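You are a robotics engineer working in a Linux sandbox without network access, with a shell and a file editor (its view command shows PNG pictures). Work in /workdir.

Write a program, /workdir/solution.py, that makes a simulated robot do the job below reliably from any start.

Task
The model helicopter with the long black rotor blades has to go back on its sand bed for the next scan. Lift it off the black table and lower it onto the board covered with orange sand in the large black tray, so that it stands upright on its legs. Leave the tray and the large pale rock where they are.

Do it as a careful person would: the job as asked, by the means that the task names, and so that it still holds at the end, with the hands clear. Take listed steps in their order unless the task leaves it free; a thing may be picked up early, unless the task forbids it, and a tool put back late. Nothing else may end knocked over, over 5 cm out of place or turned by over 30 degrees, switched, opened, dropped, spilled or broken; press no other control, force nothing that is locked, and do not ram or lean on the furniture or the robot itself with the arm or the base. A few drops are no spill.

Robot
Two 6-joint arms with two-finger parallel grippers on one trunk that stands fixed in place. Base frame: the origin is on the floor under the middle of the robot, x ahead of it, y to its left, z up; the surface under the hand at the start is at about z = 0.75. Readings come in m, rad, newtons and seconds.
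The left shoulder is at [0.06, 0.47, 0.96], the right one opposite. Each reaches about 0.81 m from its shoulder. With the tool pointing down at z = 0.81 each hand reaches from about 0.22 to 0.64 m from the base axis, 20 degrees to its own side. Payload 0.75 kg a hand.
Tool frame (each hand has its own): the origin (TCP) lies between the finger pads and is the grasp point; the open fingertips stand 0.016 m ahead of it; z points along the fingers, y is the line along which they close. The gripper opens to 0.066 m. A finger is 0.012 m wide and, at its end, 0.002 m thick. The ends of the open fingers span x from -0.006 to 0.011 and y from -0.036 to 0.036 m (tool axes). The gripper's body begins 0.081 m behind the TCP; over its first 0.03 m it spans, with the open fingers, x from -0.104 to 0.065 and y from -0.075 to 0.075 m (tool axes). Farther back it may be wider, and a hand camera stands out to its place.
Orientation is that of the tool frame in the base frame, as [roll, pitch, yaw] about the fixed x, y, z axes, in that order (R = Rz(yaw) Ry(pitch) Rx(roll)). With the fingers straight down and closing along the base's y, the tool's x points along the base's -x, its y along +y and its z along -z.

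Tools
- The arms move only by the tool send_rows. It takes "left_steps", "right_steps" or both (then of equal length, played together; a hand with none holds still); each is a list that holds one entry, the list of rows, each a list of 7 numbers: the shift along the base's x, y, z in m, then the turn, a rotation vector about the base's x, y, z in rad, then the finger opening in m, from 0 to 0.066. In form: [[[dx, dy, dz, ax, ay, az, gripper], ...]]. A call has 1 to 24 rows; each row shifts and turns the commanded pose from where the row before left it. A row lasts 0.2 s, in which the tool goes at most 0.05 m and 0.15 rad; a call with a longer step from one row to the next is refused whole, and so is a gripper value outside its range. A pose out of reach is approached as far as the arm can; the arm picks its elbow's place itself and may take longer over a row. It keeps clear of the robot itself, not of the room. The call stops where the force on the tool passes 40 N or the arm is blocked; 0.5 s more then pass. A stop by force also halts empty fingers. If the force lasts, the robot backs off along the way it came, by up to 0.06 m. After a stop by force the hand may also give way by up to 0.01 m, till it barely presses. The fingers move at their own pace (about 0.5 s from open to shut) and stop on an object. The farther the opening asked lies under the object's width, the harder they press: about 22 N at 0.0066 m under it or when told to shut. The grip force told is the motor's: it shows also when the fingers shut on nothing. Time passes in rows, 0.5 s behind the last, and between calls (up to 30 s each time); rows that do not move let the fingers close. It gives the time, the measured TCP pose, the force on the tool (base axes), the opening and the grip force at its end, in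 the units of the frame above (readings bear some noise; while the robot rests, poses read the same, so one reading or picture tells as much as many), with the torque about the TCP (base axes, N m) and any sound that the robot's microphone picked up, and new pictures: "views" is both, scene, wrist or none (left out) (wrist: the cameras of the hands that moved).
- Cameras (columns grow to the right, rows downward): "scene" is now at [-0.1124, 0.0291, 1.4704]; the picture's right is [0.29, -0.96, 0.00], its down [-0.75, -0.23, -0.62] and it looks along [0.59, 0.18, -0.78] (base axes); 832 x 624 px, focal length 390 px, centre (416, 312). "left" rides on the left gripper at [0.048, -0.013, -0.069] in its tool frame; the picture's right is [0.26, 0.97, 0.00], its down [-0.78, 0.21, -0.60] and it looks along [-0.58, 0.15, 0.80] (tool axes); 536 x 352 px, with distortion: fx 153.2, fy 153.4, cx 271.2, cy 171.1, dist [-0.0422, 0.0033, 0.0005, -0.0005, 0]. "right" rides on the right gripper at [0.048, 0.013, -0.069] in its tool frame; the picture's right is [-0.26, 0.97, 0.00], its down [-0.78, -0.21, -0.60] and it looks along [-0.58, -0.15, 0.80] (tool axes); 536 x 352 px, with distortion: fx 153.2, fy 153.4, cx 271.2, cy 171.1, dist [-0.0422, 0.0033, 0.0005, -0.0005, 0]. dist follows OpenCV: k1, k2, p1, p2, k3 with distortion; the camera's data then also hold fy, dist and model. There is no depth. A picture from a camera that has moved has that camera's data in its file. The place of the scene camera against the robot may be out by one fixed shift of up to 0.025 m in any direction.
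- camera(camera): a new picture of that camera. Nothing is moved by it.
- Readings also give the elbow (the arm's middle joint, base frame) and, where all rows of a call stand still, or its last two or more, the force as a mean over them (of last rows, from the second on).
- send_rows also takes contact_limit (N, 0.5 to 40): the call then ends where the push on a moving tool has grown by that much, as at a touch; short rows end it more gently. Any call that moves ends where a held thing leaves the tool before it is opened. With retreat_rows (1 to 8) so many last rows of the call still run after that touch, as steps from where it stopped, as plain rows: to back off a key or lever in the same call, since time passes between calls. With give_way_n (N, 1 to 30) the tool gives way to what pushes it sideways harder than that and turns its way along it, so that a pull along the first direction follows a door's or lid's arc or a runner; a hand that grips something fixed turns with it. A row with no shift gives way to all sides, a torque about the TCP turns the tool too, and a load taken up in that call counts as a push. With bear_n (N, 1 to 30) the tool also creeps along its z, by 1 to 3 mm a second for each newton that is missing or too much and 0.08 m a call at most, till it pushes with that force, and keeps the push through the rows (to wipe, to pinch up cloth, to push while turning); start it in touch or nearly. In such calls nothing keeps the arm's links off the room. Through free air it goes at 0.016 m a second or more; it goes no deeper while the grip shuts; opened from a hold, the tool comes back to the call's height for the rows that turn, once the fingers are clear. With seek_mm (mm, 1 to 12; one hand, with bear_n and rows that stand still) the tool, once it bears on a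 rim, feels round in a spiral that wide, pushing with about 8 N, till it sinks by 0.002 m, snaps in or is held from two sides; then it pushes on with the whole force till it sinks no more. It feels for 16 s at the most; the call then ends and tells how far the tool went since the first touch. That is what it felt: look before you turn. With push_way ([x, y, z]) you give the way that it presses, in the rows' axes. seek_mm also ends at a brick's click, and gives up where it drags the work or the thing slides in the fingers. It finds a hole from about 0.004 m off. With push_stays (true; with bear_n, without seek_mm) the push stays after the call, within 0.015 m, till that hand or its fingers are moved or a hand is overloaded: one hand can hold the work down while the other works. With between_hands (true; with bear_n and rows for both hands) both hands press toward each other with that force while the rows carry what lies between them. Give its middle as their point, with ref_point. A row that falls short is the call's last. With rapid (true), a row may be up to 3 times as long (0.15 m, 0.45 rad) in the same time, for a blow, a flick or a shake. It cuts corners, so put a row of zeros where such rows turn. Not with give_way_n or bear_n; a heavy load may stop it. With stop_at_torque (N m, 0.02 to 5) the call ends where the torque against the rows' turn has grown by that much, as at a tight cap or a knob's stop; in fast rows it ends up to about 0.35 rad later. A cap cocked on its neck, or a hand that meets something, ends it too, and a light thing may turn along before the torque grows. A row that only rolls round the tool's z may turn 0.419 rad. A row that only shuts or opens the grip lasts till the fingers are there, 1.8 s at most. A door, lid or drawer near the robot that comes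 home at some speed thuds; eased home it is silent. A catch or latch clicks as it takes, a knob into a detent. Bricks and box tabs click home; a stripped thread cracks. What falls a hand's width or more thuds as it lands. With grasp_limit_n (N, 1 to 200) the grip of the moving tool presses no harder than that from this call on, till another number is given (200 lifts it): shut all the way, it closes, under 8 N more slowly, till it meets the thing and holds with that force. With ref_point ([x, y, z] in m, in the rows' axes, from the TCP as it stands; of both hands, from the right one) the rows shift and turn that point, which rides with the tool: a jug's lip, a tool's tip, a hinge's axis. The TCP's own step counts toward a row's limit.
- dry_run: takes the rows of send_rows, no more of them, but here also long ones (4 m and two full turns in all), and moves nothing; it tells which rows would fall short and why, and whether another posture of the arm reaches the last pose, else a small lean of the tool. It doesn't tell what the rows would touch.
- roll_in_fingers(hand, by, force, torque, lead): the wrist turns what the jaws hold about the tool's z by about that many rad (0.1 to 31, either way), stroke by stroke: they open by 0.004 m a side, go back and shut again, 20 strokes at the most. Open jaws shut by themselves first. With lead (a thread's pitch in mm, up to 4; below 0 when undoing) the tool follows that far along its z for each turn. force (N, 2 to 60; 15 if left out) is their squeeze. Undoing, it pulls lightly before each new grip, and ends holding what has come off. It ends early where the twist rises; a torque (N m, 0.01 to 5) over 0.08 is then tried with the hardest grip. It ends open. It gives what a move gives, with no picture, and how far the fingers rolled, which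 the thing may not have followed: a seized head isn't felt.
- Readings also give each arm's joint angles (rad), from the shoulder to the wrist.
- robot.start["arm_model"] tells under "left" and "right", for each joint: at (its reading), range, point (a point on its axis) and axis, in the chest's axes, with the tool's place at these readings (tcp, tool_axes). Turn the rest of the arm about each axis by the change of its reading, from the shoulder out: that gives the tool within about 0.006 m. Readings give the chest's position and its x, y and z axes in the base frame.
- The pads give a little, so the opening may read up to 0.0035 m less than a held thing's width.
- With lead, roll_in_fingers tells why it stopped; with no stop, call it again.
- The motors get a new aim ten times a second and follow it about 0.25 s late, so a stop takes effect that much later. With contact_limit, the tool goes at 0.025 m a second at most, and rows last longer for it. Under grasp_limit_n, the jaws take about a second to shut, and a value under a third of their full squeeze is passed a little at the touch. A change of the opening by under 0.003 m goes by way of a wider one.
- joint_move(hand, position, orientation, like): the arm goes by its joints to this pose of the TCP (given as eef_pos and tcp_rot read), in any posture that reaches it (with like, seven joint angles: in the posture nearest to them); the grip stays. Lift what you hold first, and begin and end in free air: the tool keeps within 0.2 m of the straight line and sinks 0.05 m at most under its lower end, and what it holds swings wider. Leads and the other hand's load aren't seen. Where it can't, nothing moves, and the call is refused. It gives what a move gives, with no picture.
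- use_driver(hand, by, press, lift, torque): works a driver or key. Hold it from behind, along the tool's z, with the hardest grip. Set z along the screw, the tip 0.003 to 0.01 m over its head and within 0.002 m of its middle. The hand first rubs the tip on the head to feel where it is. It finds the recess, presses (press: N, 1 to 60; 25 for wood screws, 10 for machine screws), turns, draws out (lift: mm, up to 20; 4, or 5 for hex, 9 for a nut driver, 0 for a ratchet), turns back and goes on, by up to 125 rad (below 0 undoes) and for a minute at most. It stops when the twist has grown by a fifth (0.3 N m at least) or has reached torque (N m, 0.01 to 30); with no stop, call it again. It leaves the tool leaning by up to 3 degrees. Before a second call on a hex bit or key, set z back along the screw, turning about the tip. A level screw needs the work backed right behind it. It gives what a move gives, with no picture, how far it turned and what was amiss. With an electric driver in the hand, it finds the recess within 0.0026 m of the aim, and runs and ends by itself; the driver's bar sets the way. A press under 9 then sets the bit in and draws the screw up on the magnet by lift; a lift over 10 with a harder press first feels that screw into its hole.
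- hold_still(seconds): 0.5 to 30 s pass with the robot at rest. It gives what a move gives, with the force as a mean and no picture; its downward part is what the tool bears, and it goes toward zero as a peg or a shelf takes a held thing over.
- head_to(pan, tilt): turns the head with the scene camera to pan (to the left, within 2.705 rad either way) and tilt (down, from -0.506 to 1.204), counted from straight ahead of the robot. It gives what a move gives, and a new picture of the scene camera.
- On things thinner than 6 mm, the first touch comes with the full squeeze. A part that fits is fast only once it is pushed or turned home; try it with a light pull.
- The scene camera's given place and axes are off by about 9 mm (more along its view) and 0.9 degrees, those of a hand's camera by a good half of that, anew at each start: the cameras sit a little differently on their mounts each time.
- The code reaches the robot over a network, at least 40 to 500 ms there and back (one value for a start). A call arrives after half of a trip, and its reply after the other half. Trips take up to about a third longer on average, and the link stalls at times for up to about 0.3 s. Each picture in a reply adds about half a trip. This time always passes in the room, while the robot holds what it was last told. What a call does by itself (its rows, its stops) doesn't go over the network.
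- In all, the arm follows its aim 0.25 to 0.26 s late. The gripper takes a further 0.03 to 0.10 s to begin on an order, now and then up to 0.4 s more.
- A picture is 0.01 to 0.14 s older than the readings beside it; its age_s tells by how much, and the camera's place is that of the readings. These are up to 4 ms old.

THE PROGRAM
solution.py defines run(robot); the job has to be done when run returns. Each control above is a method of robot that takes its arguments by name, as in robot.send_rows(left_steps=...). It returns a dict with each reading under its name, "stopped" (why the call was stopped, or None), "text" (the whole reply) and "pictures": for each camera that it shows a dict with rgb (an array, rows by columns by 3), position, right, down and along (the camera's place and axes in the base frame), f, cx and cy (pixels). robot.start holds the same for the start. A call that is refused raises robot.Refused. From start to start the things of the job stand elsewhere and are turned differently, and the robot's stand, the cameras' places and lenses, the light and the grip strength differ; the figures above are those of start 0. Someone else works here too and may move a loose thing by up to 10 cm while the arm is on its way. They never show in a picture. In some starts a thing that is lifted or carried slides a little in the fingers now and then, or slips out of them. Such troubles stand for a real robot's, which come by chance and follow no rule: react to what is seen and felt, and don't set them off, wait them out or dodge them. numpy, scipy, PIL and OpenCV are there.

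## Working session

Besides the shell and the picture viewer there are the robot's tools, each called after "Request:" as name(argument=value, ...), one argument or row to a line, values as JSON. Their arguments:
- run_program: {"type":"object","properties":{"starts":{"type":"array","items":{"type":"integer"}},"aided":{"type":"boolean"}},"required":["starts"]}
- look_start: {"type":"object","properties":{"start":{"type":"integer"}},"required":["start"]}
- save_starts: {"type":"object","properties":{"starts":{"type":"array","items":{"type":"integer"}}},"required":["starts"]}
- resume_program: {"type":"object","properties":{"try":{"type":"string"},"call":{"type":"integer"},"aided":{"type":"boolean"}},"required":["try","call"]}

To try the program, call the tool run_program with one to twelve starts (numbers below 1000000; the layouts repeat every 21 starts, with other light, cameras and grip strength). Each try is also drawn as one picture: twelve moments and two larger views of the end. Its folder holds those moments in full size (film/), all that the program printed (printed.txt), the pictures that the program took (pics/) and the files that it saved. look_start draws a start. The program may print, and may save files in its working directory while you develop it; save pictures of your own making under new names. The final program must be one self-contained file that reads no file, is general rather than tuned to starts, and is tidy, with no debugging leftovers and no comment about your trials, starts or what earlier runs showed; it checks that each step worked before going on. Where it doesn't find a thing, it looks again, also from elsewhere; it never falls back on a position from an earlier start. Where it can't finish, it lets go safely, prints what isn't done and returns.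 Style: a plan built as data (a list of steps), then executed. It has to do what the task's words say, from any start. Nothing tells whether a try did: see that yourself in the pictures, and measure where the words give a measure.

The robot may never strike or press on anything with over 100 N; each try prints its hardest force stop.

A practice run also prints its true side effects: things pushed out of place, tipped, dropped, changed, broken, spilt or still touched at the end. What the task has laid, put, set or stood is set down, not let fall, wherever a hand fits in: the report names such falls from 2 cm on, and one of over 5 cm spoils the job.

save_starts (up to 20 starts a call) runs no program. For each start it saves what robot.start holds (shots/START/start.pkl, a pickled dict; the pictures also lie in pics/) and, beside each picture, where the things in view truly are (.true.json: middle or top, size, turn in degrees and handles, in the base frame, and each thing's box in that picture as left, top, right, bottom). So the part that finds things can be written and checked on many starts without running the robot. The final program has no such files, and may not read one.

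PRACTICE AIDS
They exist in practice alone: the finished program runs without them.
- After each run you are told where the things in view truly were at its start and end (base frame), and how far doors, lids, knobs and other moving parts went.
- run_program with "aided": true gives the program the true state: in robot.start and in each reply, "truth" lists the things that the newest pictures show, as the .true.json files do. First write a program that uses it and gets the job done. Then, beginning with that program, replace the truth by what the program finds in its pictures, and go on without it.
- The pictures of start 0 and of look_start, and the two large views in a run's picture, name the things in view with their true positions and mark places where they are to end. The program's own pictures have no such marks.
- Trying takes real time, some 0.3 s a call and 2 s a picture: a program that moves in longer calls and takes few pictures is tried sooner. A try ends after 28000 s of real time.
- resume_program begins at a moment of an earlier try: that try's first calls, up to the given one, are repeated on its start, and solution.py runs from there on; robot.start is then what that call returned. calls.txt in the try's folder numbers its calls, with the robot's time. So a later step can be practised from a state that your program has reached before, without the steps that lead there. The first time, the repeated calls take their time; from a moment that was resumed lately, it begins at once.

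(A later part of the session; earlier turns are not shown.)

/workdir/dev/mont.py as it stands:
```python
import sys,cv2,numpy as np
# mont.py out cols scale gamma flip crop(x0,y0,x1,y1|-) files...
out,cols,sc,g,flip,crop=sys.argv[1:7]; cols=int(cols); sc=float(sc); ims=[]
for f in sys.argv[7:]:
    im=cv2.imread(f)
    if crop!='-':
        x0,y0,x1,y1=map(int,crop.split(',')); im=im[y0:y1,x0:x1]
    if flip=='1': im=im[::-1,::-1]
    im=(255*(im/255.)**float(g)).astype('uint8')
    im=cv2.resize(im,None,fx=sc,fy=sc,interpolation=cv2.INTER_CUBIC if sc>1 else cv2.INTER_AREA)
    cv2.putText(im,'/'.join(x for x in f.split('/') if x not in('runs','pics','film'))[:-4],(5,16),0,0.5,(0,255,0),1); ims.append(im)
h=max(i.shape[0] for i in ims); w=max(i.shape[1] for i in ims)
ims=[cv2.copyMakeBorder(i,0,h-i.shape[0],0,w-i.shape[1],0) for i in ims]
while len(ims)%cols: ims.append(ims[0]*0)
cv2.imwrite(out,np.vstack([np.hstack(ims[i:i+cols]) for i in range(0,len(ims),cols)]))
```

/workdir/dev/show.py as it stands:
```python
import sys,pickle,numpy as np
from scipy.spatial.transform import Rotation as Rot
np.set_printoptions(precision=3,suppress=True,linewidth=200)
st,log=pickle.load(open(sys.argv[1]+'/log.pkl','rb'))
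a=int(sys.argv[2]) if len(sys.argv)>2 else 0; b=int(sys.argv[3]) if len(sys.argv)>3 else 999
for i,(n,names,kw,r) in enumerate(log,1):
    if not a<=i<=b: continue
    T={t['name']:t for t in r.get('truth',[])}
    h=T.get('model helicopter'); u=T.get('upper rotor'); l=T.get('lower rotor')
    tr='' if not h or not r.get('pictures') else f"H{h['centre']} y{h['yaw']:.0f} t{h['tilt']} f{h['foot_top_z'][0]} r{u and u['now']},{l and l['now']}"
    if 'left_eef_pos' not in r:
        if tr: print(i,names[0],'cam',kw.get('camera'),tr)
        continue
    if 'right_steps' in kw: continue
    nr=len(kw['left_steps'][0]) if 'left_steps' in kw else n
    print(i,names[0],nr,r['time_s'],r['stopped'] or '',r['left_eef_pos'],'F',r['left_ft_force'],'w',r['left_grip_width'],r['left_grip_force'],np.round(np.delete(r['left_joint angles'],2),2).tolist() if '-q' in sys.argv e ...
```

Request:
run_program(
  starts=[0,4,5,7,8,13],
  aided=true,
)

```text
start 0: the program ran to its end; ended at 90 s after 49 calls; force stops 0; side effects: none; picture: runs/007_start0/film.png
truly, at the start (base frame, m): model helicopter middle [0.38, 0.312, 0.869], turned -132.0 degrees; sandy wooden board top [0.557, -0.094, 0.767], turned -91.0 degrees; upper rotor middle [0.382, 0.301, 0.927], turned to 0.0 degrees (shut 0.0, open 360.0); tape strip middle [0.28, 0.024, 0.75], turned -90.0 degrees; lower rotor middle [0.381, 0.305, 0.897], turned to -0.0 degrees (shut 0.0, open 360.0); tape strip middle [0.363, 0.117, 0.75], turned 0.0 degrees; wooden board middle [0.557, -0.094, 0.768], turned -91.0 degrees; black tray middle [0.557, -0.094, 0.772], turned -91.0 degrees; lens flap middle [0.299, -0.341, 0.9], turned to 170.0 degrees (shut 0.0, open 170.0); zoom ring middle [0.308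, -0.39, 0.8], turned to 0.0 degrees (shut 0.0, open 70.0); shutter button middle [0.35, -0.425, 0.839], slid to -0.0 (shut 0.0, open 0.002); battery lid middle [0.382, -0.43, 0.827], turned to -0.0 degrees (shut 0.0, open 110.0); battery lid latch middle [0.404, -0.419, 0.806], slid to 0.0 (shut 0.0, open 0.014); camera middle [0.326, -0.412, 0.804], turned -170.0 degrees; camera power switch middle [0.358, -0.461, 0.843], slid to 0.0 (shut 0.0, open 0.01)
truly, at the end (base frame, m): model helicopter middle [0.548, -0.095, 0.893], turned -91.0 degrees; sandy wooden board top [0.557, -0.094, 0.767], turned -91.0 degrees; upper rotor middle [0.556, -0.103, 0.95], turned to -32.8 degrees (shut 0.0, open 360.0); lower rotor middle [0.553, -0.1, 0.92], turned to -0.5 degrees (shut 0.0, open 360.0); lens flap middle [0.299, -0.341, 0.9], turned to 170.0 degrees (shut 0.0, open 170.0); mode dial middle [0.28, -0.462, 0.844], turned to 0.0 degrees (shut 0.0, open 120.0); camera power switch middle [0.358, -0.461, 0.843], slid to 0.0 (shut 0.0, open 0.01); shutter button middle [0.35, -0.425, 0.839], slid to -0.0 (shut 0.0, open 0.002); battery lid middle [0.382, -0.43, 0.827], turned to -0.0 degrees (shut 0.0, open 110.0); camera middle [0.326, -0.412, 0.804], turned -170.0 degrees; zoom ring middle [0.308, -0.39, 0.8], turned to 0.0 degrees (shut 0.0, open 70.0); battery lid latch middle [0.404, -0.419, 0.806], slid to 0.0 (shut 0.0, open 0.014); wooden board middle [0.557, -0.094, 0.768], turned -91.0 degrees; black tray middle [0.557, -0.094, 0.772], turned -91.0 degrees
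truly, parts that move: upper rotor turns from 0 (shut) to 360 (open) degrees: 0 at the start, -32.9 to 0.5 on the way, -32.8 at the end; lower rotor turns from 0 (shut) to 360 (open) degrees: -0 at the start, -0.5 to -0 on the way, -0.5 at the end; lens flap turns from 0 (shut) to 170 (open) degrees: 170 at the start, 170 to 170 on the way, 170 at the end; zoom ring turns from 0 (shut) to 70 (open) degrees: 0 at the start, 0 to 0 on the way, 0 at the end; shutter button slides from 0 (shut) to 2 (open) mm: -0 at the start, -0 to -0 on the way, -0 at the end; battery lid turns from 0 (shut) to 110 (open) degrees: -0 at the start, -0 to -0 on the way, -0 at the end; battery lid latch slides from 0 (shut) to 14 (open) mm: 0 at the start, 0 to 0 on the way, 0 at the end; camera power switch slides from 0 (shut) to 10 (open) mm: 0 at the start, 0 to 0 on the way, 0 at the end
Done: it stands with its feet 38 mm inside the sand's edge, leaning by 1.4 degrees.

start 4: the program ran to its end; ended at 85 s after 46 calls; force stops 0; side effects: none; picture: runs/007_start4/film.png
truly, at the start (base frame, m): model helicopter middle [0.533, 0.289, 0.869], turned -32.0 degrees; sandy wooden board top [0.557, -0.144, 0.767], turned -91.0 degrees; tape strip middle [0.279, -0.026, 0.75], turned -90.0 degrees; upper rotor middle [0.543, 0.292, 0.927], turned to 0.0 degrees (shut 0.0, open 360.0); lower rotor middle [0.539, 0.291, 0.897], turned to -0.0 degrees (shut 0.0, open 360.0); tape strip middle [0.363, 0.067, 0.75], turned 0.0 degrees; lens flap middle [0.299, -0.391, 0.9], turned to 170.0 degrees (shut 0.0, open 170.0); wooden board middle [0.557, -0.144, 0.768], turned -91.0 degrees; black tray middle [0.557, -0.144, 0.772], turned -91.0 degrees; zoom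 ring middle [0.308, -0.44, 0.8], turned to 0.0 degrees (shut 0.0, open 70.0); shutter button middle [0.35, -0.475, 0.839], slid to -0.0 (shut 0.0, open 0.002); battery lid middle [0.382, -0.48, 0.827], turned to -0.0 degrees (shut 0.0, open 110.0); battery lid latch middle [0.404, -0.469, 0.806], slid to 0.0 (shut 0.0, open 0.014); camera middle [0.326, -0.462, 0.804], turned -170.0 degrees; camera power switch middle [0.357, -0.511, 0.843], slid to 0.0 (shut 0.0, open 0.01); mode dial middle [0.28, -0.512, 0.844], turned to 0.0 degrees (shut 0.0, open 120.0)
truly, at the end (base frame, m): model helicopter middle [0.543, -0.14, 0.892], turned -89.0 degrees; upper rotor middle [0.552, -0.147, 0.95], turned to -1.2 degrees (shut 0.0, open 360.0); lens flap middle [0.299, -0.391, 0.9], turned to 170.0 degrees (shut 0.0, open 170.0); lower rotor middle [0.548, -0.144, 0.919], turned to 1.3 degrees (shut 0.0, open 360.0); mode dial middle [0.28, -0.512, 0.844], turned to 0.0 degrees (shut 0.0, open 120.0); camera power switch middle [0.357, -0.511, 0.843], slid to 0.0 (shut 0.0, open 0.01); shutter button middle [0.35, -0.475, 0.839], slid to -0.0 (shut 0.0, open 0.002); battery lid middle [0.382, -0.48, 0.827], turned to -0.0 degrees (shut 0.0, open 110.0); camera middle [0.326, -0.462, 0.804], turned -170.0 degrees; zoom ring middle [0.308, -0.44, 0.8], turned to 0.0 degrees (shut 0.0, open 70.0); wooden board middle [0.557, -0.144, 0.768], turned -91.0 degrees; black tray middle [0.557, -0.144, 0.772], turned -91.0 degrees
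truly, parts that move: upper rotor turns from 0 (shut) to 360 (open) degrees: 0 at the start, -1.3 to 0.4 on the way, -1.2 at the end; lower rotor turns from 0 (shut) to 360 (open) degrees: -0 at the start, -0.4 to 1.3 on the way, 1.3 at the end; lens flap turns from 0 (shut) to 170 (open) degrees: 170 at the start, 170 to 170 on the way, 170 at the end; zoom ring turns from 0 (shut) to 70 (open) degrees: 0 at the start, 0 to 0 on the way, 0 at the end; shutter button slides from 0 (shut) to 2 (open) mm: -0 at the start, -0 to -0 on the way, -0 at the end; battery lid turns from 0 (shut) to 110 (open) degrees: -0 at the start, -0 to -0 on the way, -0 at the end; battery lid latch slides from 0 (shut) to 14 (open) mm: 0 at the start, 0 to 0 on the way, 0 at the end; camera power switch slides from 0 (shut) to 10 (open) mm: 0 at the start, 0 to 0 on the way, 0 at the end
Done: it stands with its feet 28 mm inside the sand's edge, leaning by 0.5 degrees.

start 5: the program ran to its end; ended at 92 s after 47 calls; force stops 0; side effects: none; picture: runs/007_start5/film.png
truly, at the start (base frame, m): model helicopter middle [0.528, 0.338, 0.869], turned 116.0 degrees; sandy wooden board top [0.557, -0.094, 0.767], turned -91.0 degrees; upper rotor middle [0.517, 0.34, 0.927], turned to 0.0 degrees (shut 0.0, open 360.0); lower rotor middle [0.522, 0.339, 0.897], turned to -0.0 degrees (shut 0.0, open 360.0); tape strip middle [0.279, 0.025, 0.75], turned -90.0 degrees; lens flap middle [0.299, -0.341, 0.9], turned to 170.0 degrees (shut 0.0, open 170.0); tape strip middle [0.363, 0.117, 0.75], turned 0.0 degrees; wooden board middle [0.557, -0.094, 0.768], turned -91.0 degrees; black tray middle [0.557, -0.094, 0.772], turned -91.0 degrees; zoom ring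 middle [0.308, -0.39, 0.8], turned to 0.0 degrees (shut 0.0, open 70.0); shutter button middle [0.35, -0.425, 0.839], slid to -0.0 (shut 0.0, open 0.002); battery lid middle [0.383, -0.43, 0.827], turned to -0.0 degrees (shut 0.0, open 110.0); battery lid latch middle [0.404, -0.419, 0.806], slid to 0.0 (shut 0.0, open 0.014); camera middle [0.326, -0.412, 0.804], turned -170.0 degrees; camera power switch middle [0.358, -0.46, 0.843], slid to 0.0 (shut 0.0, open 0.01); mode dial middle [0.28, -0.462, 0.844], turned to 0.0 degrees (shut 0.0, open 120.0)
truly, at the end (base frame, m): model helicopter middle [0.57, -0.092, 0.893], turned 90.0 degrees; sandy wooden board top [0.557, -0.094, 0.767], turned -91.0 degrees; upper rotor middle [0.561, -0.086, 0.951], turned to -1.4 degrees (shut 0.0, open 360.0); lower rotor middle [0.565, -0.088, 0.921], turned to 1.5 degrees (shut 0.0, open 360.0); lens flap middle [0.299, -0.341, 0.9], turned to 170.0 degrees (shut 0.0, open 170.0); mode dial middle [0.28, -0.462, 0.844], turned to 0.0 degrees (shut 0.0, open 120.0); camera power switch middle [0.358, -0.46, 0.843], slid to 0.0 (shut 0.0, open 0.01); shutter button middle [0.35, -0.425, 0.839], slid to -0.0 (shut 0.0, open 0.002); rotor switch middle [0.544, -0.097, 0.893], slid to 0.0 (shut 0.0, open 0.012); battery lid middle [0.383, -0.43, 0.827], turned to -0.0 degrees (shut 0.0, open 110.0); camera middle [0.326, -0.412, 0.804], turned -170.0 degrees; zoom ring middle [0.308, -0.39, 0.8], turned to 0.0 degrees (shut 0.0, open 70.0)
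truly, parts that move: upper rotor turns from 0 (shut) to 360 (open) degrees: 0 at the start, -1.4 to 0 on the way, -1.4 at the end; lower rotor turns from 0 (shut) to 360 (open) degrees: -0 at the start, -0 to 1.5 on the way, 1.5 at the end; lens flap turns from 0 (shut) to 170 (open) degrees: 170 at the start, 170 to 170 on the way, 170 at the end; zoom ring turns from 0 (shut) to 70 (open) degrees: 0 at the start, 0 to 0 on the way, 0 at the end; shutter button slides from 0 (shut) to 2 (open) mm: -0 at the start, -0 to -0 on the way, -0 at the end; battery lid turns from 0 (shut) to 110 (open) degrees: -0 at the start, -0 to -0 on the way, -0 at the end; battery lid latch slides from 0 (shut) to 14 (open) mm: 0 at the start, 0 to 0 on the way, 0 at the end; camera power switch slides from 0 (shut) to 10 (open) mm: 0 at the start, 0 to 0 on the way, 0 at the end
Done: it stands with its feet 36 mm inside the sand's edge, leaning by 1.8 degrees.

start 7: the program ran to its end; ended at 193 s after 102 calls; force stops 0; side effects: none; picture: runs/007_start7/film.png
truly, at the start (base frame, m): model helicopter middle [0.523, 0.401, 0.869], turned -111.0 degrees; sandy wooden board top [0.557, -0.044, 0.767], turned -91.0 degrees; upper rotor middle [0.529, 0.392, 0.927], turned to 0.0 degrees (shut 0.0, open 360.0); lower rotor middle [0.526, 0.395, 0.897], turned to -0.0 degrees (shut 0.0, open 360.0); rotor switch middle [0.549, 0.396, 0.869], slid to 0.0 (shut 0.0, open 0.012); tape strip middle [0.28, 0.074, 0.75], turned -90.0 degrees; lens flap middle [0.299, -0.291, 0.9], turned to 170.0 degrees (shut 0.0, open 170.0); tape strip middle [0.363, 0.167, 0.75], turned 0.0 degrees; wooden board middle [0.557, -0.044, 0.768], turned -91.0 degrees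; black tray middle [0.557, -0.044, 0.772], turned -91.0 degrees; zoom ring middle [0.308, -0.34, 0.8], turned to 0.0 degrees (shut 0.0, open 70.0); shutter button middle [0.35, -0.375, 0.839], slid to -0.0 (shut 0.0, open 0.002); battery lid middle [0.382, -0.38, 0.827], turned to -0.0 degrees (shut 0.0, open 110.0); battery lid latch middle [0.404, -0.369, 0.806], slid to 0.0 (shut 0.0, open 0.014); camera middle [0.326, -0.362, 0.804], turned -170.0 degrees; camera power switch middle [0.358, -0.411, 0.843], slid to 0.0 (shut 0.0, open 0.01)
truly, at the end (base frame, m): model helicopter middle [0.557, -0.047, 0.892], turned 180.0 degrees; sandy wooden board top [0.557, -0.044, 0.767], turned -91.0 degrees; upper rotor middle [0.551, -0.055, 0.949], turned to 0.5 degrees (shut 0.0, open 360.0); lower rotor middle [0.553, -0.052, 0.919], turned to -0.5 degrees (shut 0.0, open 360.0); mode dial middle [0.28, -0.412, 0.844], turned to 0.0 degrees (shut 0.0, open 120.0); camera power switch middle [0.358, -0.411, 0.843], slid to 0.0 (shut 0.0, open 0.01); lens flap middle [0.299, -0.291, 0.9], turned to 170.0 degrees (shut 0.0, open 170.0); shutter button middle [0.35, -0.375, 0.839], slid to -0.0 (shut 0.0, open 0.002); battery lid middle [0.382, -0.38, 0.827], turned to -0.0 degrees (shut 0.0, open 110.0); camera middle [0.326, -0.362, 0.804], turned -170.0 degrees; zoom ring middle [0.308, -0.34, 0.8], turned to 0.0 degrees (shut 0.0, open 70.0); wooden board middle [0.557, -0.044, 0.768], turned -91.0 degrees; black tray middle [0.557, -0.044, 0.772], turned -91.0 degrees
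truly, parts that move: upper rotor turns from 0 (shut) to 360 (open) degrees: 0 at the start, 0 to 0.5 on the way, 0.5 at the end; lower rotor turns from 0 (shut) to 360 (open) degrees: -0 at the start, -0.5 to -0 on the way, -0.5 at the end; rotor switch slides from 0 (shut) to 12 (open) mm: 0 at the start, 0 to 0 on the way, 0 at the end; lens flap turns from 0 (shut) to 170 (open) degrees: 170 at the start, 170 to 170 on the way, 170 at the end; zoom ring turns from 0 (shut) to 70 (open) degrees: 0 at the start, 0 to 0 on the way, 0 at the end; shutter button slides from 0 (shut) to 2 (open) mm: -0 at the start, -0 to -0 on the way, -0 at the end; battery lid turns from 0 (shut) to 110 (open) degrees: -0 at the start, -0 to -0 on the way, -0 at the end; battery lid latch slides from 0 (shut) to 14 (open) mm: 0 at the start, 0 to 0 on the way, 0 at the end
Could not check that it stands on the sand: the helicopter is not to be seen
Done: it stands with its feet 39 mm inside the sand's edge, leaning by 0.5 degrees.

start 8: the program ran to its end; ended at 82 s after 47 calls; force stops 0; side effects: none; picture: runs/007_start8/film.png
truly, at the start (base frame, m): model helicopter middle [0.407, 0.321, 0.869], turned 122.0 degrees; sandy wooden board top [0.557, -0.094, 0.767], turned -91.0 degrees; upper rotor middle [0.396, 0.322, 0.927], turned to 0.0 degrees (shut 0.0, open 360.0); lower rotor middle [0.401, 0.322, 0.897], turned to -0.0 degrees (shut 0.0, open 360.0); lens flap middle [0.299, -0.341, 0.9], turned to 170.0 degrees (shut 0.0, open 170.0); tape strip middle [0.279, 0.025, 0.75], turned -90.0 degrees; tape strip middle [0.363, 0.117, 0.75], turned 0.0 degrees; wooden board middle [0.557, -0.094, 0.768], turned -91.0 degrees; black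 tray middle [0.557, -0.094, 0.772], turned -91.0 degrees; zoom ring middle [0.308, -0.39, 0.8], turned to 0.0 degrees (shut 0.0, open 70.0); shutter button middle [0.35, -0.425, 0.839], slid to -0.0 (shut 0.0, open 0.002); battery lid middle [0.383, -0.43, 0.827], turned to -0.0 degrees (shut 0.0, open 110.0); battery lid latch middle [0.404, -0.419, 0.806], slid to 0.0 (shut 0.0, open 0.014); camera middle [0.326, -0.412, 0.804], turned -170.0 degrees; camera power switch middle [0.358, -0.46, 0.843], slid to 0.0 (shut 0.0, open 0.01); mode dial middle [0.28, -0.462, 0.844], turned to 0.0 degrees (shut 0.0, open 120.0)
truly, at the end (base frame, m): model helicopter middle [0.556, -0.093, 0.893], turned 92.0 degrees; sandy wooden board top [0.557, -0.094, 0.767], turned -91.0 degrees; upper rotor middle [0.547, -0.088, 0.951], turned to -2.9 degrees (shut 0.0, open 360.0); lower rotor middle [0.551, -0.09, 0.92], turned to 2.9 degrees (shut 0.0, open 360.0); lens flap middle [0.299, -0.341, 0.9], turned to 170.0 degrees (shut 0.0, open 170.0); mode dial middle [0.28, -0.462, 0.844], turned to 0.0 degrees (shut 0.0, open 120.0); camera power switch middle [0.358, -0.46, 0.843], slid to 0.0 (shut 0.0, open 0.01); rotor switch middle [0.53, -0.099, 0.892], slid to 0.0 (shut 0.0, open 0.012); shutter button middle [0.35, -0.425, 0.839], slid to -0.0 (shut 0.0, open 0.002); battery lid middle [0.383, -0.43, 0.827], turned to -0.0 degrees (shut 0.0, open 110.0); camera middle [0.326, -0.412, 0.804], turned -170.0 degrees; zoom ring middle [0.308, -0.39, 0.8], turned to 0.0 degrees (shut 0.0, open 70.0)
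truly, parts that move: upper rotor turns from 0 (shut) to 360 (open) degrees: 0 at the start, -3.1 to 0 on the way, -2.9 at the end; lower rotor turns from 0 (shut) to 360 (open) degrees: -0 at the start, -0 to 3.1 on the way, 2.9 at the end; lens flap turns from 0 (shut) to 170 (open) degrees: 170 at the start, 170 to 170 on the way, 170 at the end; zoom ring turns from 0 (shut) to 70 (open) degrees: 0 at the start, 0 to 0 on the way, 0 at the end; shutter button slides from 0 (shut) to 2 (open) mm: -0 at the start, -0 to -0 on the way, -0 at the end; battery lid turns from 0 (shut) to 110 (open) degrees: -0 at the start, -0 to -0 on the way, -0 at the end; battery lid latch slides from 0 (shut) to 14 (open) mm: 0 at the start, 0 to 0 on the way, 0 at the end; camera power switch slides from 0 (shut) to 10 (open) mm: 0 at the start, 0 to 0 on the way, 0 at the end
Done: it stands with its feet 33 mm inside the sand's edge, leaning by 0.5 degrees.

start 13: the program ran to its end; ended at 88 s after 52 calls; force stops 0; side effects: none; picture: runs/007_start13/film.png
truly, at the start (base frame, m): model helicopter middle [0.383, 0.354, 0.869], turned 157.0 degrees; sandy wooden board top [0.557, -0.044, 0.767], turned -91.0 degrees; upper rotor middle [0.373, 0.349, 0.927], turned to 0.0 degrees (shut 0.0, open 360.0); lower rotor middle [0.377, 0.351, 0.897], turned to -0.0 degrees (shut 0.0, open 360.0); rotor switch middle [0.377, 0.328, 0.869], slid to 0.0 (shut 0.0, open 0.012); tape strip middle [0.279, 0.075, 0.75], turned -90.0 degrees; lens flap middle [0.299, -0.291, 0.9], turned to 170.0 degrees (shut 0.0, open 170.0); tape strip middle [0.363, 0.167, 0.75], turned 0.0 degrees; wooden board middle [0.557, -0.044, 0.768], turned -91.0 degrees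; black tray middle [0.557, -0.044, 0.772], turned -91.0 degrees; zoom ring middle [0.308, -0.34, 0.8], turned to 0.0 degrees (shut 0.0, open 70.0); shutter button middle [0.35, -0.375, 0.839], slid to -0.0 (shut 0.0, open 0.002); battery lid middle [0.383, -0.38, 0.827], turned to -0.0 degrees (shut 0.0, open 110.0)
truly, at the end (base frame, m): model helicopter middle [0.553, -0.046, 0.893], turned -180.0 degrees; sandy wooden board top [0.557, -0.044, 0.767], turned -91.0 degrees; upper rotor middle [0.546, -0.055, 0.95], turned to 33.3 degrees (shut 0.0, open 360.0); lower rotor middle [0.549, -0.051, 0.92], turned to -0.6 degrees (shut 0.0, open 360.0); mode dial middle [0.28, -0.412, 0.844], turned to 0.0 degrees (shut 0.0, open 120.0); camera power switch middle [0.358, -0.41, 0.843], slid to 0.0 (shut 0.0, open 0.01); lens flap middle [0.299, -0.291, 0.9], turned to 170.0 degrees (shut 0.0, open 170.0); shutter button middle [0.35, -0.375, 0.839], slid to -0.0 (shut 0.0, open 0.002); battery lid middle [0.383, -0.38, 0.827], turned to -0.0 degrees (shut 0.0, open 110.0); camera middle [0.326, -0.362, 0.804], turned -170.0 degrees; zoom ring middle [0.308, -0.34, 0.8], turned to 0.0 degrees (shut 0.0, open 70.0); battery lid latch middle [0.404, -0.369, 0.806], slid to 0.0 (shut 0.0, open 0.014); wooden board middle [0.557, -0.044, 0.768], turned -91.0 degrees; black tray middle [0.557, -0.044, 0.772], turned -91.0 degrees
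truly, parts that move: upper rotor turns from 0 (shut) to 360 (open) degrees: 0 at the start, 0 to 33.3 on the way, 33.3 at the end; lower rotor turns from 0 (shut) to 360 (open) degrees: -0 at the start, -0.6 to -0 on the way, -0.6 at the end; rotor switch slides from 0 (shut) to 12 (open) mm: 0 at the start, 0 to 0 on the way, 0 at the end; lens flap turns from 0 (shut) to 170 (open) degrees: 170 at the start, 170 to 170 on the way, 170 at the end; zoom ring turns from 0 (shut) to 70 (open) degrees: 0 at the start, 0 to 0 on the way, 0 at the end; shutter button slides from 0 (shut) to 2 (open) mm: -0 at the start, -0 to -0 on the way, -0 at the end; battery lid turns from 0 (shut) to 110 (open) degrees: -0 at the start, -0 to -0 on the way, -0 at the end; mode dial turns from 0 (shut) to 120 (open) degrees: 0 at the start, 0 to 0 on the way, 0 at the end
Done: it stands with its feet 38 mm inside the sand's edge, leaning by 1.9 degrees.
```

```bash
cd /workdir; python dev/rep.py 007; python dev/show.py runs/007_start0 12 26 | cut -c1-150; python dev/show.py runs/007_start13 10 52 | grep cam | cut -c1-150; python dev/show.py runs/007_start7 44 52 | cut -c1-150; grep -n camera runs/007_start7/calls.txt | sed -n 14,19p; ls runs/007_start7/pics | grep png | sed -n 15,24p
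```

```text
007_start0 F 23 carry d 0.531 close dz -1 w 0.0026 low [6, 6, 6, 5, 3, 2, 1, 1, 1, 1] out y [-4, 3, 1] aims 1 pinch tilt 0 carry foot 0.815
007_start13 F 30 aim d 0.557 close dz 12 w 0.0032 low [0, 2, 3, 6, 6, 4, 2, 3, 2, 2] out y [9, 0, 3] aims 2 pinch tilt 0 carry foot 0.82
007_start4 F 26 withdraw d 0.580 close dz -2 w 0.0025 low [4, 6, 6, 3, 2, 2, 1, 1, 1] out y [0, 3, 1] aims 1 pinch tilt 0 carry foot 0.812
007_start5 F 25 carry d 0.549 close dz -1 w 0.0027 low [7, 5, 7, 3, 3, 2, 1, 1, 1, 0] out y [-5, 3, 2] aims 1 pinch tilt 0 carry foot 0.817
007_start7 F 30 carry d 0.593 close dz 0 w 0.0029 low [7, 5, 2, 2, 0, 1, 0, -42, 6, 6, 5, 3, 1, 1, 1, 2, 0] out y [-3, 3, 1] aims 2 pinch tilt 1 carry foot 0.812
007_start8 F 31 carry d 0.564 close dz 0 w 0.0028 low [7, 5, 8, 3, 3, 2, 1, 0] out y [1, 3, 1] aims 1 pinch tilt 0 carry foot 0.812
12 measure 5 27.4  [0.4487, 0.3875, 1.1042] F [-16.3, -4.8, -3.5] w 0.0443 0.0  
13 measure cam left H[0.38, 0.312, 0.869] y-132 t0 f0.75 r0.0,-0.0
14 measure cam scene H[0.38, 0.312, 0.869] y-132 t0 f0.75 r0.0,-0.0
15 sink 11 32.3  [0.4253, 0.4133, 1.0002] F [3.8, 0.7, 4.6] w 0.0443 0.0  
16 sink cam scene H[0.38, 0.312, 0.869] y-132 t0 f0.75 r0.0,-0.0
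17 pinch 10 36.1  [0.3987, 0.3528, 0.991] F [14.4, 4.7, -5.9] w 0.0443 0.0  
18 pinch cam scene H[0.38, 0.312, 0.869] y-132 t0 f0.75 r0.0,-0.0
19 pinch 4 40.5  [0.3984, 0.3523, 0.9897] F [13.9, 3.0, -3.3] w 0.0026 22.2  
20 lift 11 43.5  [0.402, 0.3528, 1.0646] F [-0.2, -0.7, -11.7] w 0.0026 22.3  
21 lift 2 44.7  [0.398, 0.352, 1.0689] F [15.7, 2.9, -6.9] w 0.0026 22.0  
22 lift cam scene H[0.384, 0.313, 0.95] y-132 t2 f0.826 r0.1,-0.0
23 carry 14 49.2  [0.4413, 0.2335, 1.0685] F [-8.8, 2.7, -7.8] w 0.0026 21.6  
24 carry cam scene H[0.437, 0.188, 0.947] y-118 t4 f0.818 r0.1,-0.0
25 carry 14 53.8  [0.4931, 0.1079, 1.065] F [-15.3, 8.3, -3.0] w 0.0026 22.0  
26 carry cam scene H[0.499, 0.061, 0.945] y-104 t4 f0.815 r0.5,-0.4
12 measure cam left H[0.383, 0.354, 0.869] y157 t0 f0.75 r0.0,-0.0
14 measure cam left H[0.383, 0.354, 0.869] y157 t0 f0.75 r0.0,-0.0
15 measure cam scene H[0.383, 0.354, 0.869] y157 t0 f0.75 r0.0,-0.0
17 sink cam scene H[0.383, 0.354, 0.869] y157 t0 f0.75 r0.0,-0.0
19 pinch cam scene H[0.383, 0.354, 0.869] y157 t0 f0.75 r19.6,-0.0
23 lift cam scene H[0.385, 0.351, 0.949] y157 t2 f0.826 r32.9,-0.2
25 carry cam scene H[0.44, 0.227, 0.945] y164 t1 f0.823 r33.2,-0.5
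27 carry cam scene H[0.502, 0.099, 0.943] y172 t0 f0.823 r33.2,-0.5
29 carry cam scene H[0.568, -0.037, 0.941] y180 t1 f0.82 r33.1,-0.4
30 aim cam scene H[0.568, -0.037, 0.941] y180 t1 f0.82 r33.1,-0.4
32 aim cam scene H[0.556, -0.041, 0.917] y180 t1 f0.795 r33.2,-0.4
34 aim cam scene H[0.555, -0.043, 0.929] y180 t1 f0.806 r33.2,-0.5
46 check_landing cam scene H[0.55, -0.04, 0.891] y180 t0 f0.771 r33.3,-0.5
52 inspect cam scene H[0.553, -0.046, 0.893] y-180 t1 f0.772 r33.3,-0.6
44 withdraw 7 74.3  [0.4527, -0.0343, 0.9787] F [10.2, -23.6, -7.3] w 0.044 0.0  
45 withdraw 7 76.4  [0.4173, -0.0378, 0.975] F [7.8, -23.5, -8.2] w 0.044 0.0  
46 withdraw 15 80.1  [0.4186, -0.0432, 1.1963] F [-8.1, 27.6, -7.4] w 0.044 0.0  
47 inspect cam scene H[0.547, -0.038, 0.893] y177 t1 f0.771 r0.3,-0.2
48 inspect head_to 88.7  [0.4186, -0.0436, 1.1962] F [-6.5, 20.3, -4.5] w 0.044 0.0  H[0.547, -0.038, 0.893] y177 t1 f0.771 r0.3,-0.2
49 inspect cam scene H[0.547, -0.038, 0.893] y177 t1 f0.771 r0.3,-0.2
50 inspect head_to 98.0  [0.4185, -0.0442, 1.1958] F [-3.1, 11.2, -1.7] w 0.044 0.1  H[0.547, -0.038, 0.893] y177 t1 f0.771 r0.3,-0.2
51 inspect cam scene H[0.547, -0.038, 0.893] y177 t1 f0.771 r0.3,-0.2
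52 inspect head_to 107.0  [0.4185, -0.0445, 1.1947] F [-2.1, 7.2, 0.3] w 0.044 0.0  H[0.547, -0.038, 0.893] y177 t1 f0.771 r0.3,-0.2
32:32 57.2 s camera
41:41 68.2 s camera
47:47 80.3 s camera
49:49 89.0 s camera
51:51 98.3 s camera
53:53 107.3 s camera
030_scene.png
032_scene.png
033_scene.png
035_scene.png
045_scene.png
053_scene.png
054_scene.png
055_scene.png
056_scene.png
057_scene.png
```

```bash
cd /workdir; python dev/show.py runs/007_start0 26 49 | cut -c1-150;  python dev/show.py runs/007_start13 16 23 | cut -c1-150; python dev/show.py runs/007_start7 20 44 | cut -c1-150; python dev/mont.py pics/m.png 3 1.2 0.6 0 200,60,640,400 runs/007_start7/pics/0{35,45,53}_scene.png $(ls runs/007_start13/pics/*scene.png | sed -n 7,9p)
```

```text
26 carry cam scene H[0.499, 0.061, 0.945] y-104 t4 f0.815 r0.5,-0.4
27 carry 15 58.5  [0.5509, -0.0332, 1.0598] F [-17.2, 15.7, -2.2] w 0.0026 22.2  
28 carry cam scene H[0.565, -0.082, 0.945] y-90 t3 f0.819 r0.3,-0.3
29 aim cam scene H[0.565, -0.082, 0.945] y-90 t3 f0.819 r0.3,-0.3
30 aim 5 61.8  [0.5407, -0.0444, 1.0445] F [1.5, -1.7, 2.1] w 0.0026 21.5  
31 aim cam scene H[0.551, -0.094, 0.929] y-90 t1 f0.808 r0.3,-0.3
32 lower 3 64.2  [0.5407, -0.0454, 1.0368] F [2.6, -1.8, 2.2] w 0.0026 22.4  
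33 lower 3 65.5  [0.5404, -0.045, 1.031] F [2.5, -1.9, 2.3] w 0.0026 22.1  
34 lower 3 66.9  [0.539, -0.0445, 1.0248] F [2.3, -2.3, 2.4] w 0.0026 21.8  
35 lower 3 68.2  [0.5389, -0.0444, 1.0183] F [2.1, -3.3, 3.1] w 0.0026 22.1  
36 lower 3 69.6  [0.5386, -0.0447, 1.0133] F [2.7, -2.8, 3.2] w 0.0026 21.3  
37 lower 3 71.0  [0.5388, -0.0446, 1.0108] F [3.6, -3.1, 3.5] w 0.0026 21.9  
38 lower 3 72.4  [0.5383, -0.0451, 1.0088] F [0.4, -0.3, 5.6] w 0.0029 22.0  
39 lower 3 73.7  [0.5384, -0.0456, 1.0075] F [1.1, -2.1, 7.0] w 0.0028 21.7  
40 lower 3 75.1  [0.5382, -0.046, 1.0064] F [3.0, -3.9, 8.9] w 0.0029 22.4  
41 lower 3 76.4  [0.5382, -0.0453, 1.0052] F [3.0, -3.3, 9.9] w 0.0029 22.3  
42 lower 1 77.4  [0.5372, -0.0459, 1.0043] F [-3.1, 3.6, 3.2] w 0.0029 21.8  
43 check_landing cam scene H[0.545, -0.095, 0.89] y-91 t0 f0.77 r0.4,-0.3
44 release 4 80.1  [0.5374, -0.0459, 1.0024] F [-3.6, 4.4, 2.9] w 0.0442 0.0  
45 withdraw 5 81.8  [0.5277, -0.0302, 0.9994] F [16.0, -15.5, -5.0] w 0.0442 0.0  
46 withdraw 7 84.0  [0.516, -0.0015, 1.009] F [14.6, -13.8, -5.4] w 0.0442 0.2  
47 withdraw 7 86.1  [0.5005, 0.0311, 1.0094] F [14.8, -11.3, -5.9] w 0.0442 0.1  
48 withdraw 13 89.5  [0.5065, 0.0297, 1.1918] F [4.1, -0.9, -7.2] w 0.0442 0.2  
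49 inspect cam scene H[0.548, -0.095, 0.893] y-91 t1 f0.771 r-32.8,-0.5
16 sink 10 29.4  [0.3765, 0.4434, 0.9726] F [2.7, 1.0, 5.1] w 0.0441 0.0  
17 sink cam scene H[0.383, 0.354, 0.869] y157 t0 f0.75 r0.0,-0.0
18 pinch 10 32.9  [0.3827, 0.377, 0.9632] F [-11.9, -3.4, 3.5] w 0.0441 0.2  
19 pinch cam scene H[0.383, 0.354, 0.869] y157 t0 f0.75 r19.6,-0.0
20 pinch 4 37.1  [0.3856, 0.3753, 0.9748] F [-4.8, 0.8, 17.6] w 0.0032 26.4  
21 lift 11 40.0  [0.3846, 0.3765, 1.0361] F [0.9, -0.4, -13.7] w 0.0027 26.4  
22 lift 4 41.4  [0.3856, 0.3755, 1.0536] F [0.3, -0.1, -13.5] w 0.0027 27.0  
23 lift cam scene H[0.385, 0.351, 0.949] y157 t2 f0.826 r32.9,-0.2
20 pinch 4 36.8  [0.5139, 0.3566, 0.9647] F [-1.1, -0.3, 3.6] w 0.0029 33.1  
21 lift 11 39.6  [0.5159, 0.3564, 1.0196] F [5.4, -3.1, -11.8] w 0.0029 33.3  
22 lift 4 41.2  [0.5145, 0.3571, 1.0408] F [2.0, -1.8, -11.6] w 0.0029 32.8  
23 lift cam scene H[0.524, 0.402, 0.947] y-110 t1 f0.827 r0.0,-0.0
24 carry 14 45.5  [0.4954, 0.2159, 1.0456] F [-10.6, 14.1, -2.6] w 0.0029 32.8  
25 carry cam scene H[0.524, 0.25, 0.952] y-135 t0 f0.831 r0.2,-0.2
26 carry 14 49.9  [0.4898, 0.0797, 1.0351] F [-11.7, 19.0, -1.4] w 0.0029 33.5  
27 carry cam scene H[0.529, 0.095, 0.942] y-160 t0 f0.822 r0.1,-0.1
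28 carry 13 54.1  [0.4964, -0.0411, 1.032] F [-12.0, 27.5, -2.1] w 0.0029 32.6  
29 carry cam scene H[0.539, -0.046, 0.939] y177 t1 f0.817 r0.3,-0.3
30 aim cam scene H[0.539, -0.046, 0.939] y177 t1 f0.817 r0.3,-0.3
31 aim 5 57.0  [0.5018, -0.0339, 1.0066] F [3.5, -9.0, -1.2] w 0.0029 33.4  
32 aim cam scene H[0.545, -0.039, 0.913] y177 t1 f0.79 r0.3,-0.3
33 lower 3 59.3  [0.503, -0.0331, 1.0035] F [0.7, -0.7, 0.4] w 0.0029 33.1  
34 lower 3 60.5  [0.5029, -0.0331, 0.9964] F [2.2, -2.8, 2.2] w 0.0029 33.1  
35 lower 3 61.9  [0.503, -0.0327, 0.991] F [1.8, -3.4, 1.8] w 0.0029 32.6  
36 lower 3 63.1  [0.5029, -0.0328, 0.9892] F [1.0, -2.8, 3.5] w 0.0029 32.9  
37 lower 3 64.4  [0.502, -0.0317, 0.9868] F [-1.1, 1.2, 5.0] w 0.0029 33.1  
38 lower 3 65.8  [0.5019, -0.0318, 0.9866] F [-3.8, 5.8, 7.3] w 0.0028 33.2  
39 lower 3 67.1  [0.502, -0.0323, 0.9853] F [-8.7, 19.0, 9.8] w 0.0028 32.8  
40 lower 1 67.9  [0.5021, -0.0322, 0.9854] F [-1.0, -0.5, 3.4] w 0.0028 32.7  
41 check_landing cam scene H[0.546, -0.038, 0.892] y176 t1 f0.769 r0.3,-0.3
42 release 4 70.6  [0.5022, -0.0312, 0.9825] F [2.0, -6.0, 1.7] w 0.044 0.0  
43 withdraw 5 72.2  [0.484, -0.0334, 0.9802] F [12.4, -25.0, -7.0] w 0.044 0.2  
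44 withdraw 7 74.3  [0.4527, -0.0343, 0.9787] F [10.2, -23.6, -7.3] w 0.044 0.0  
```

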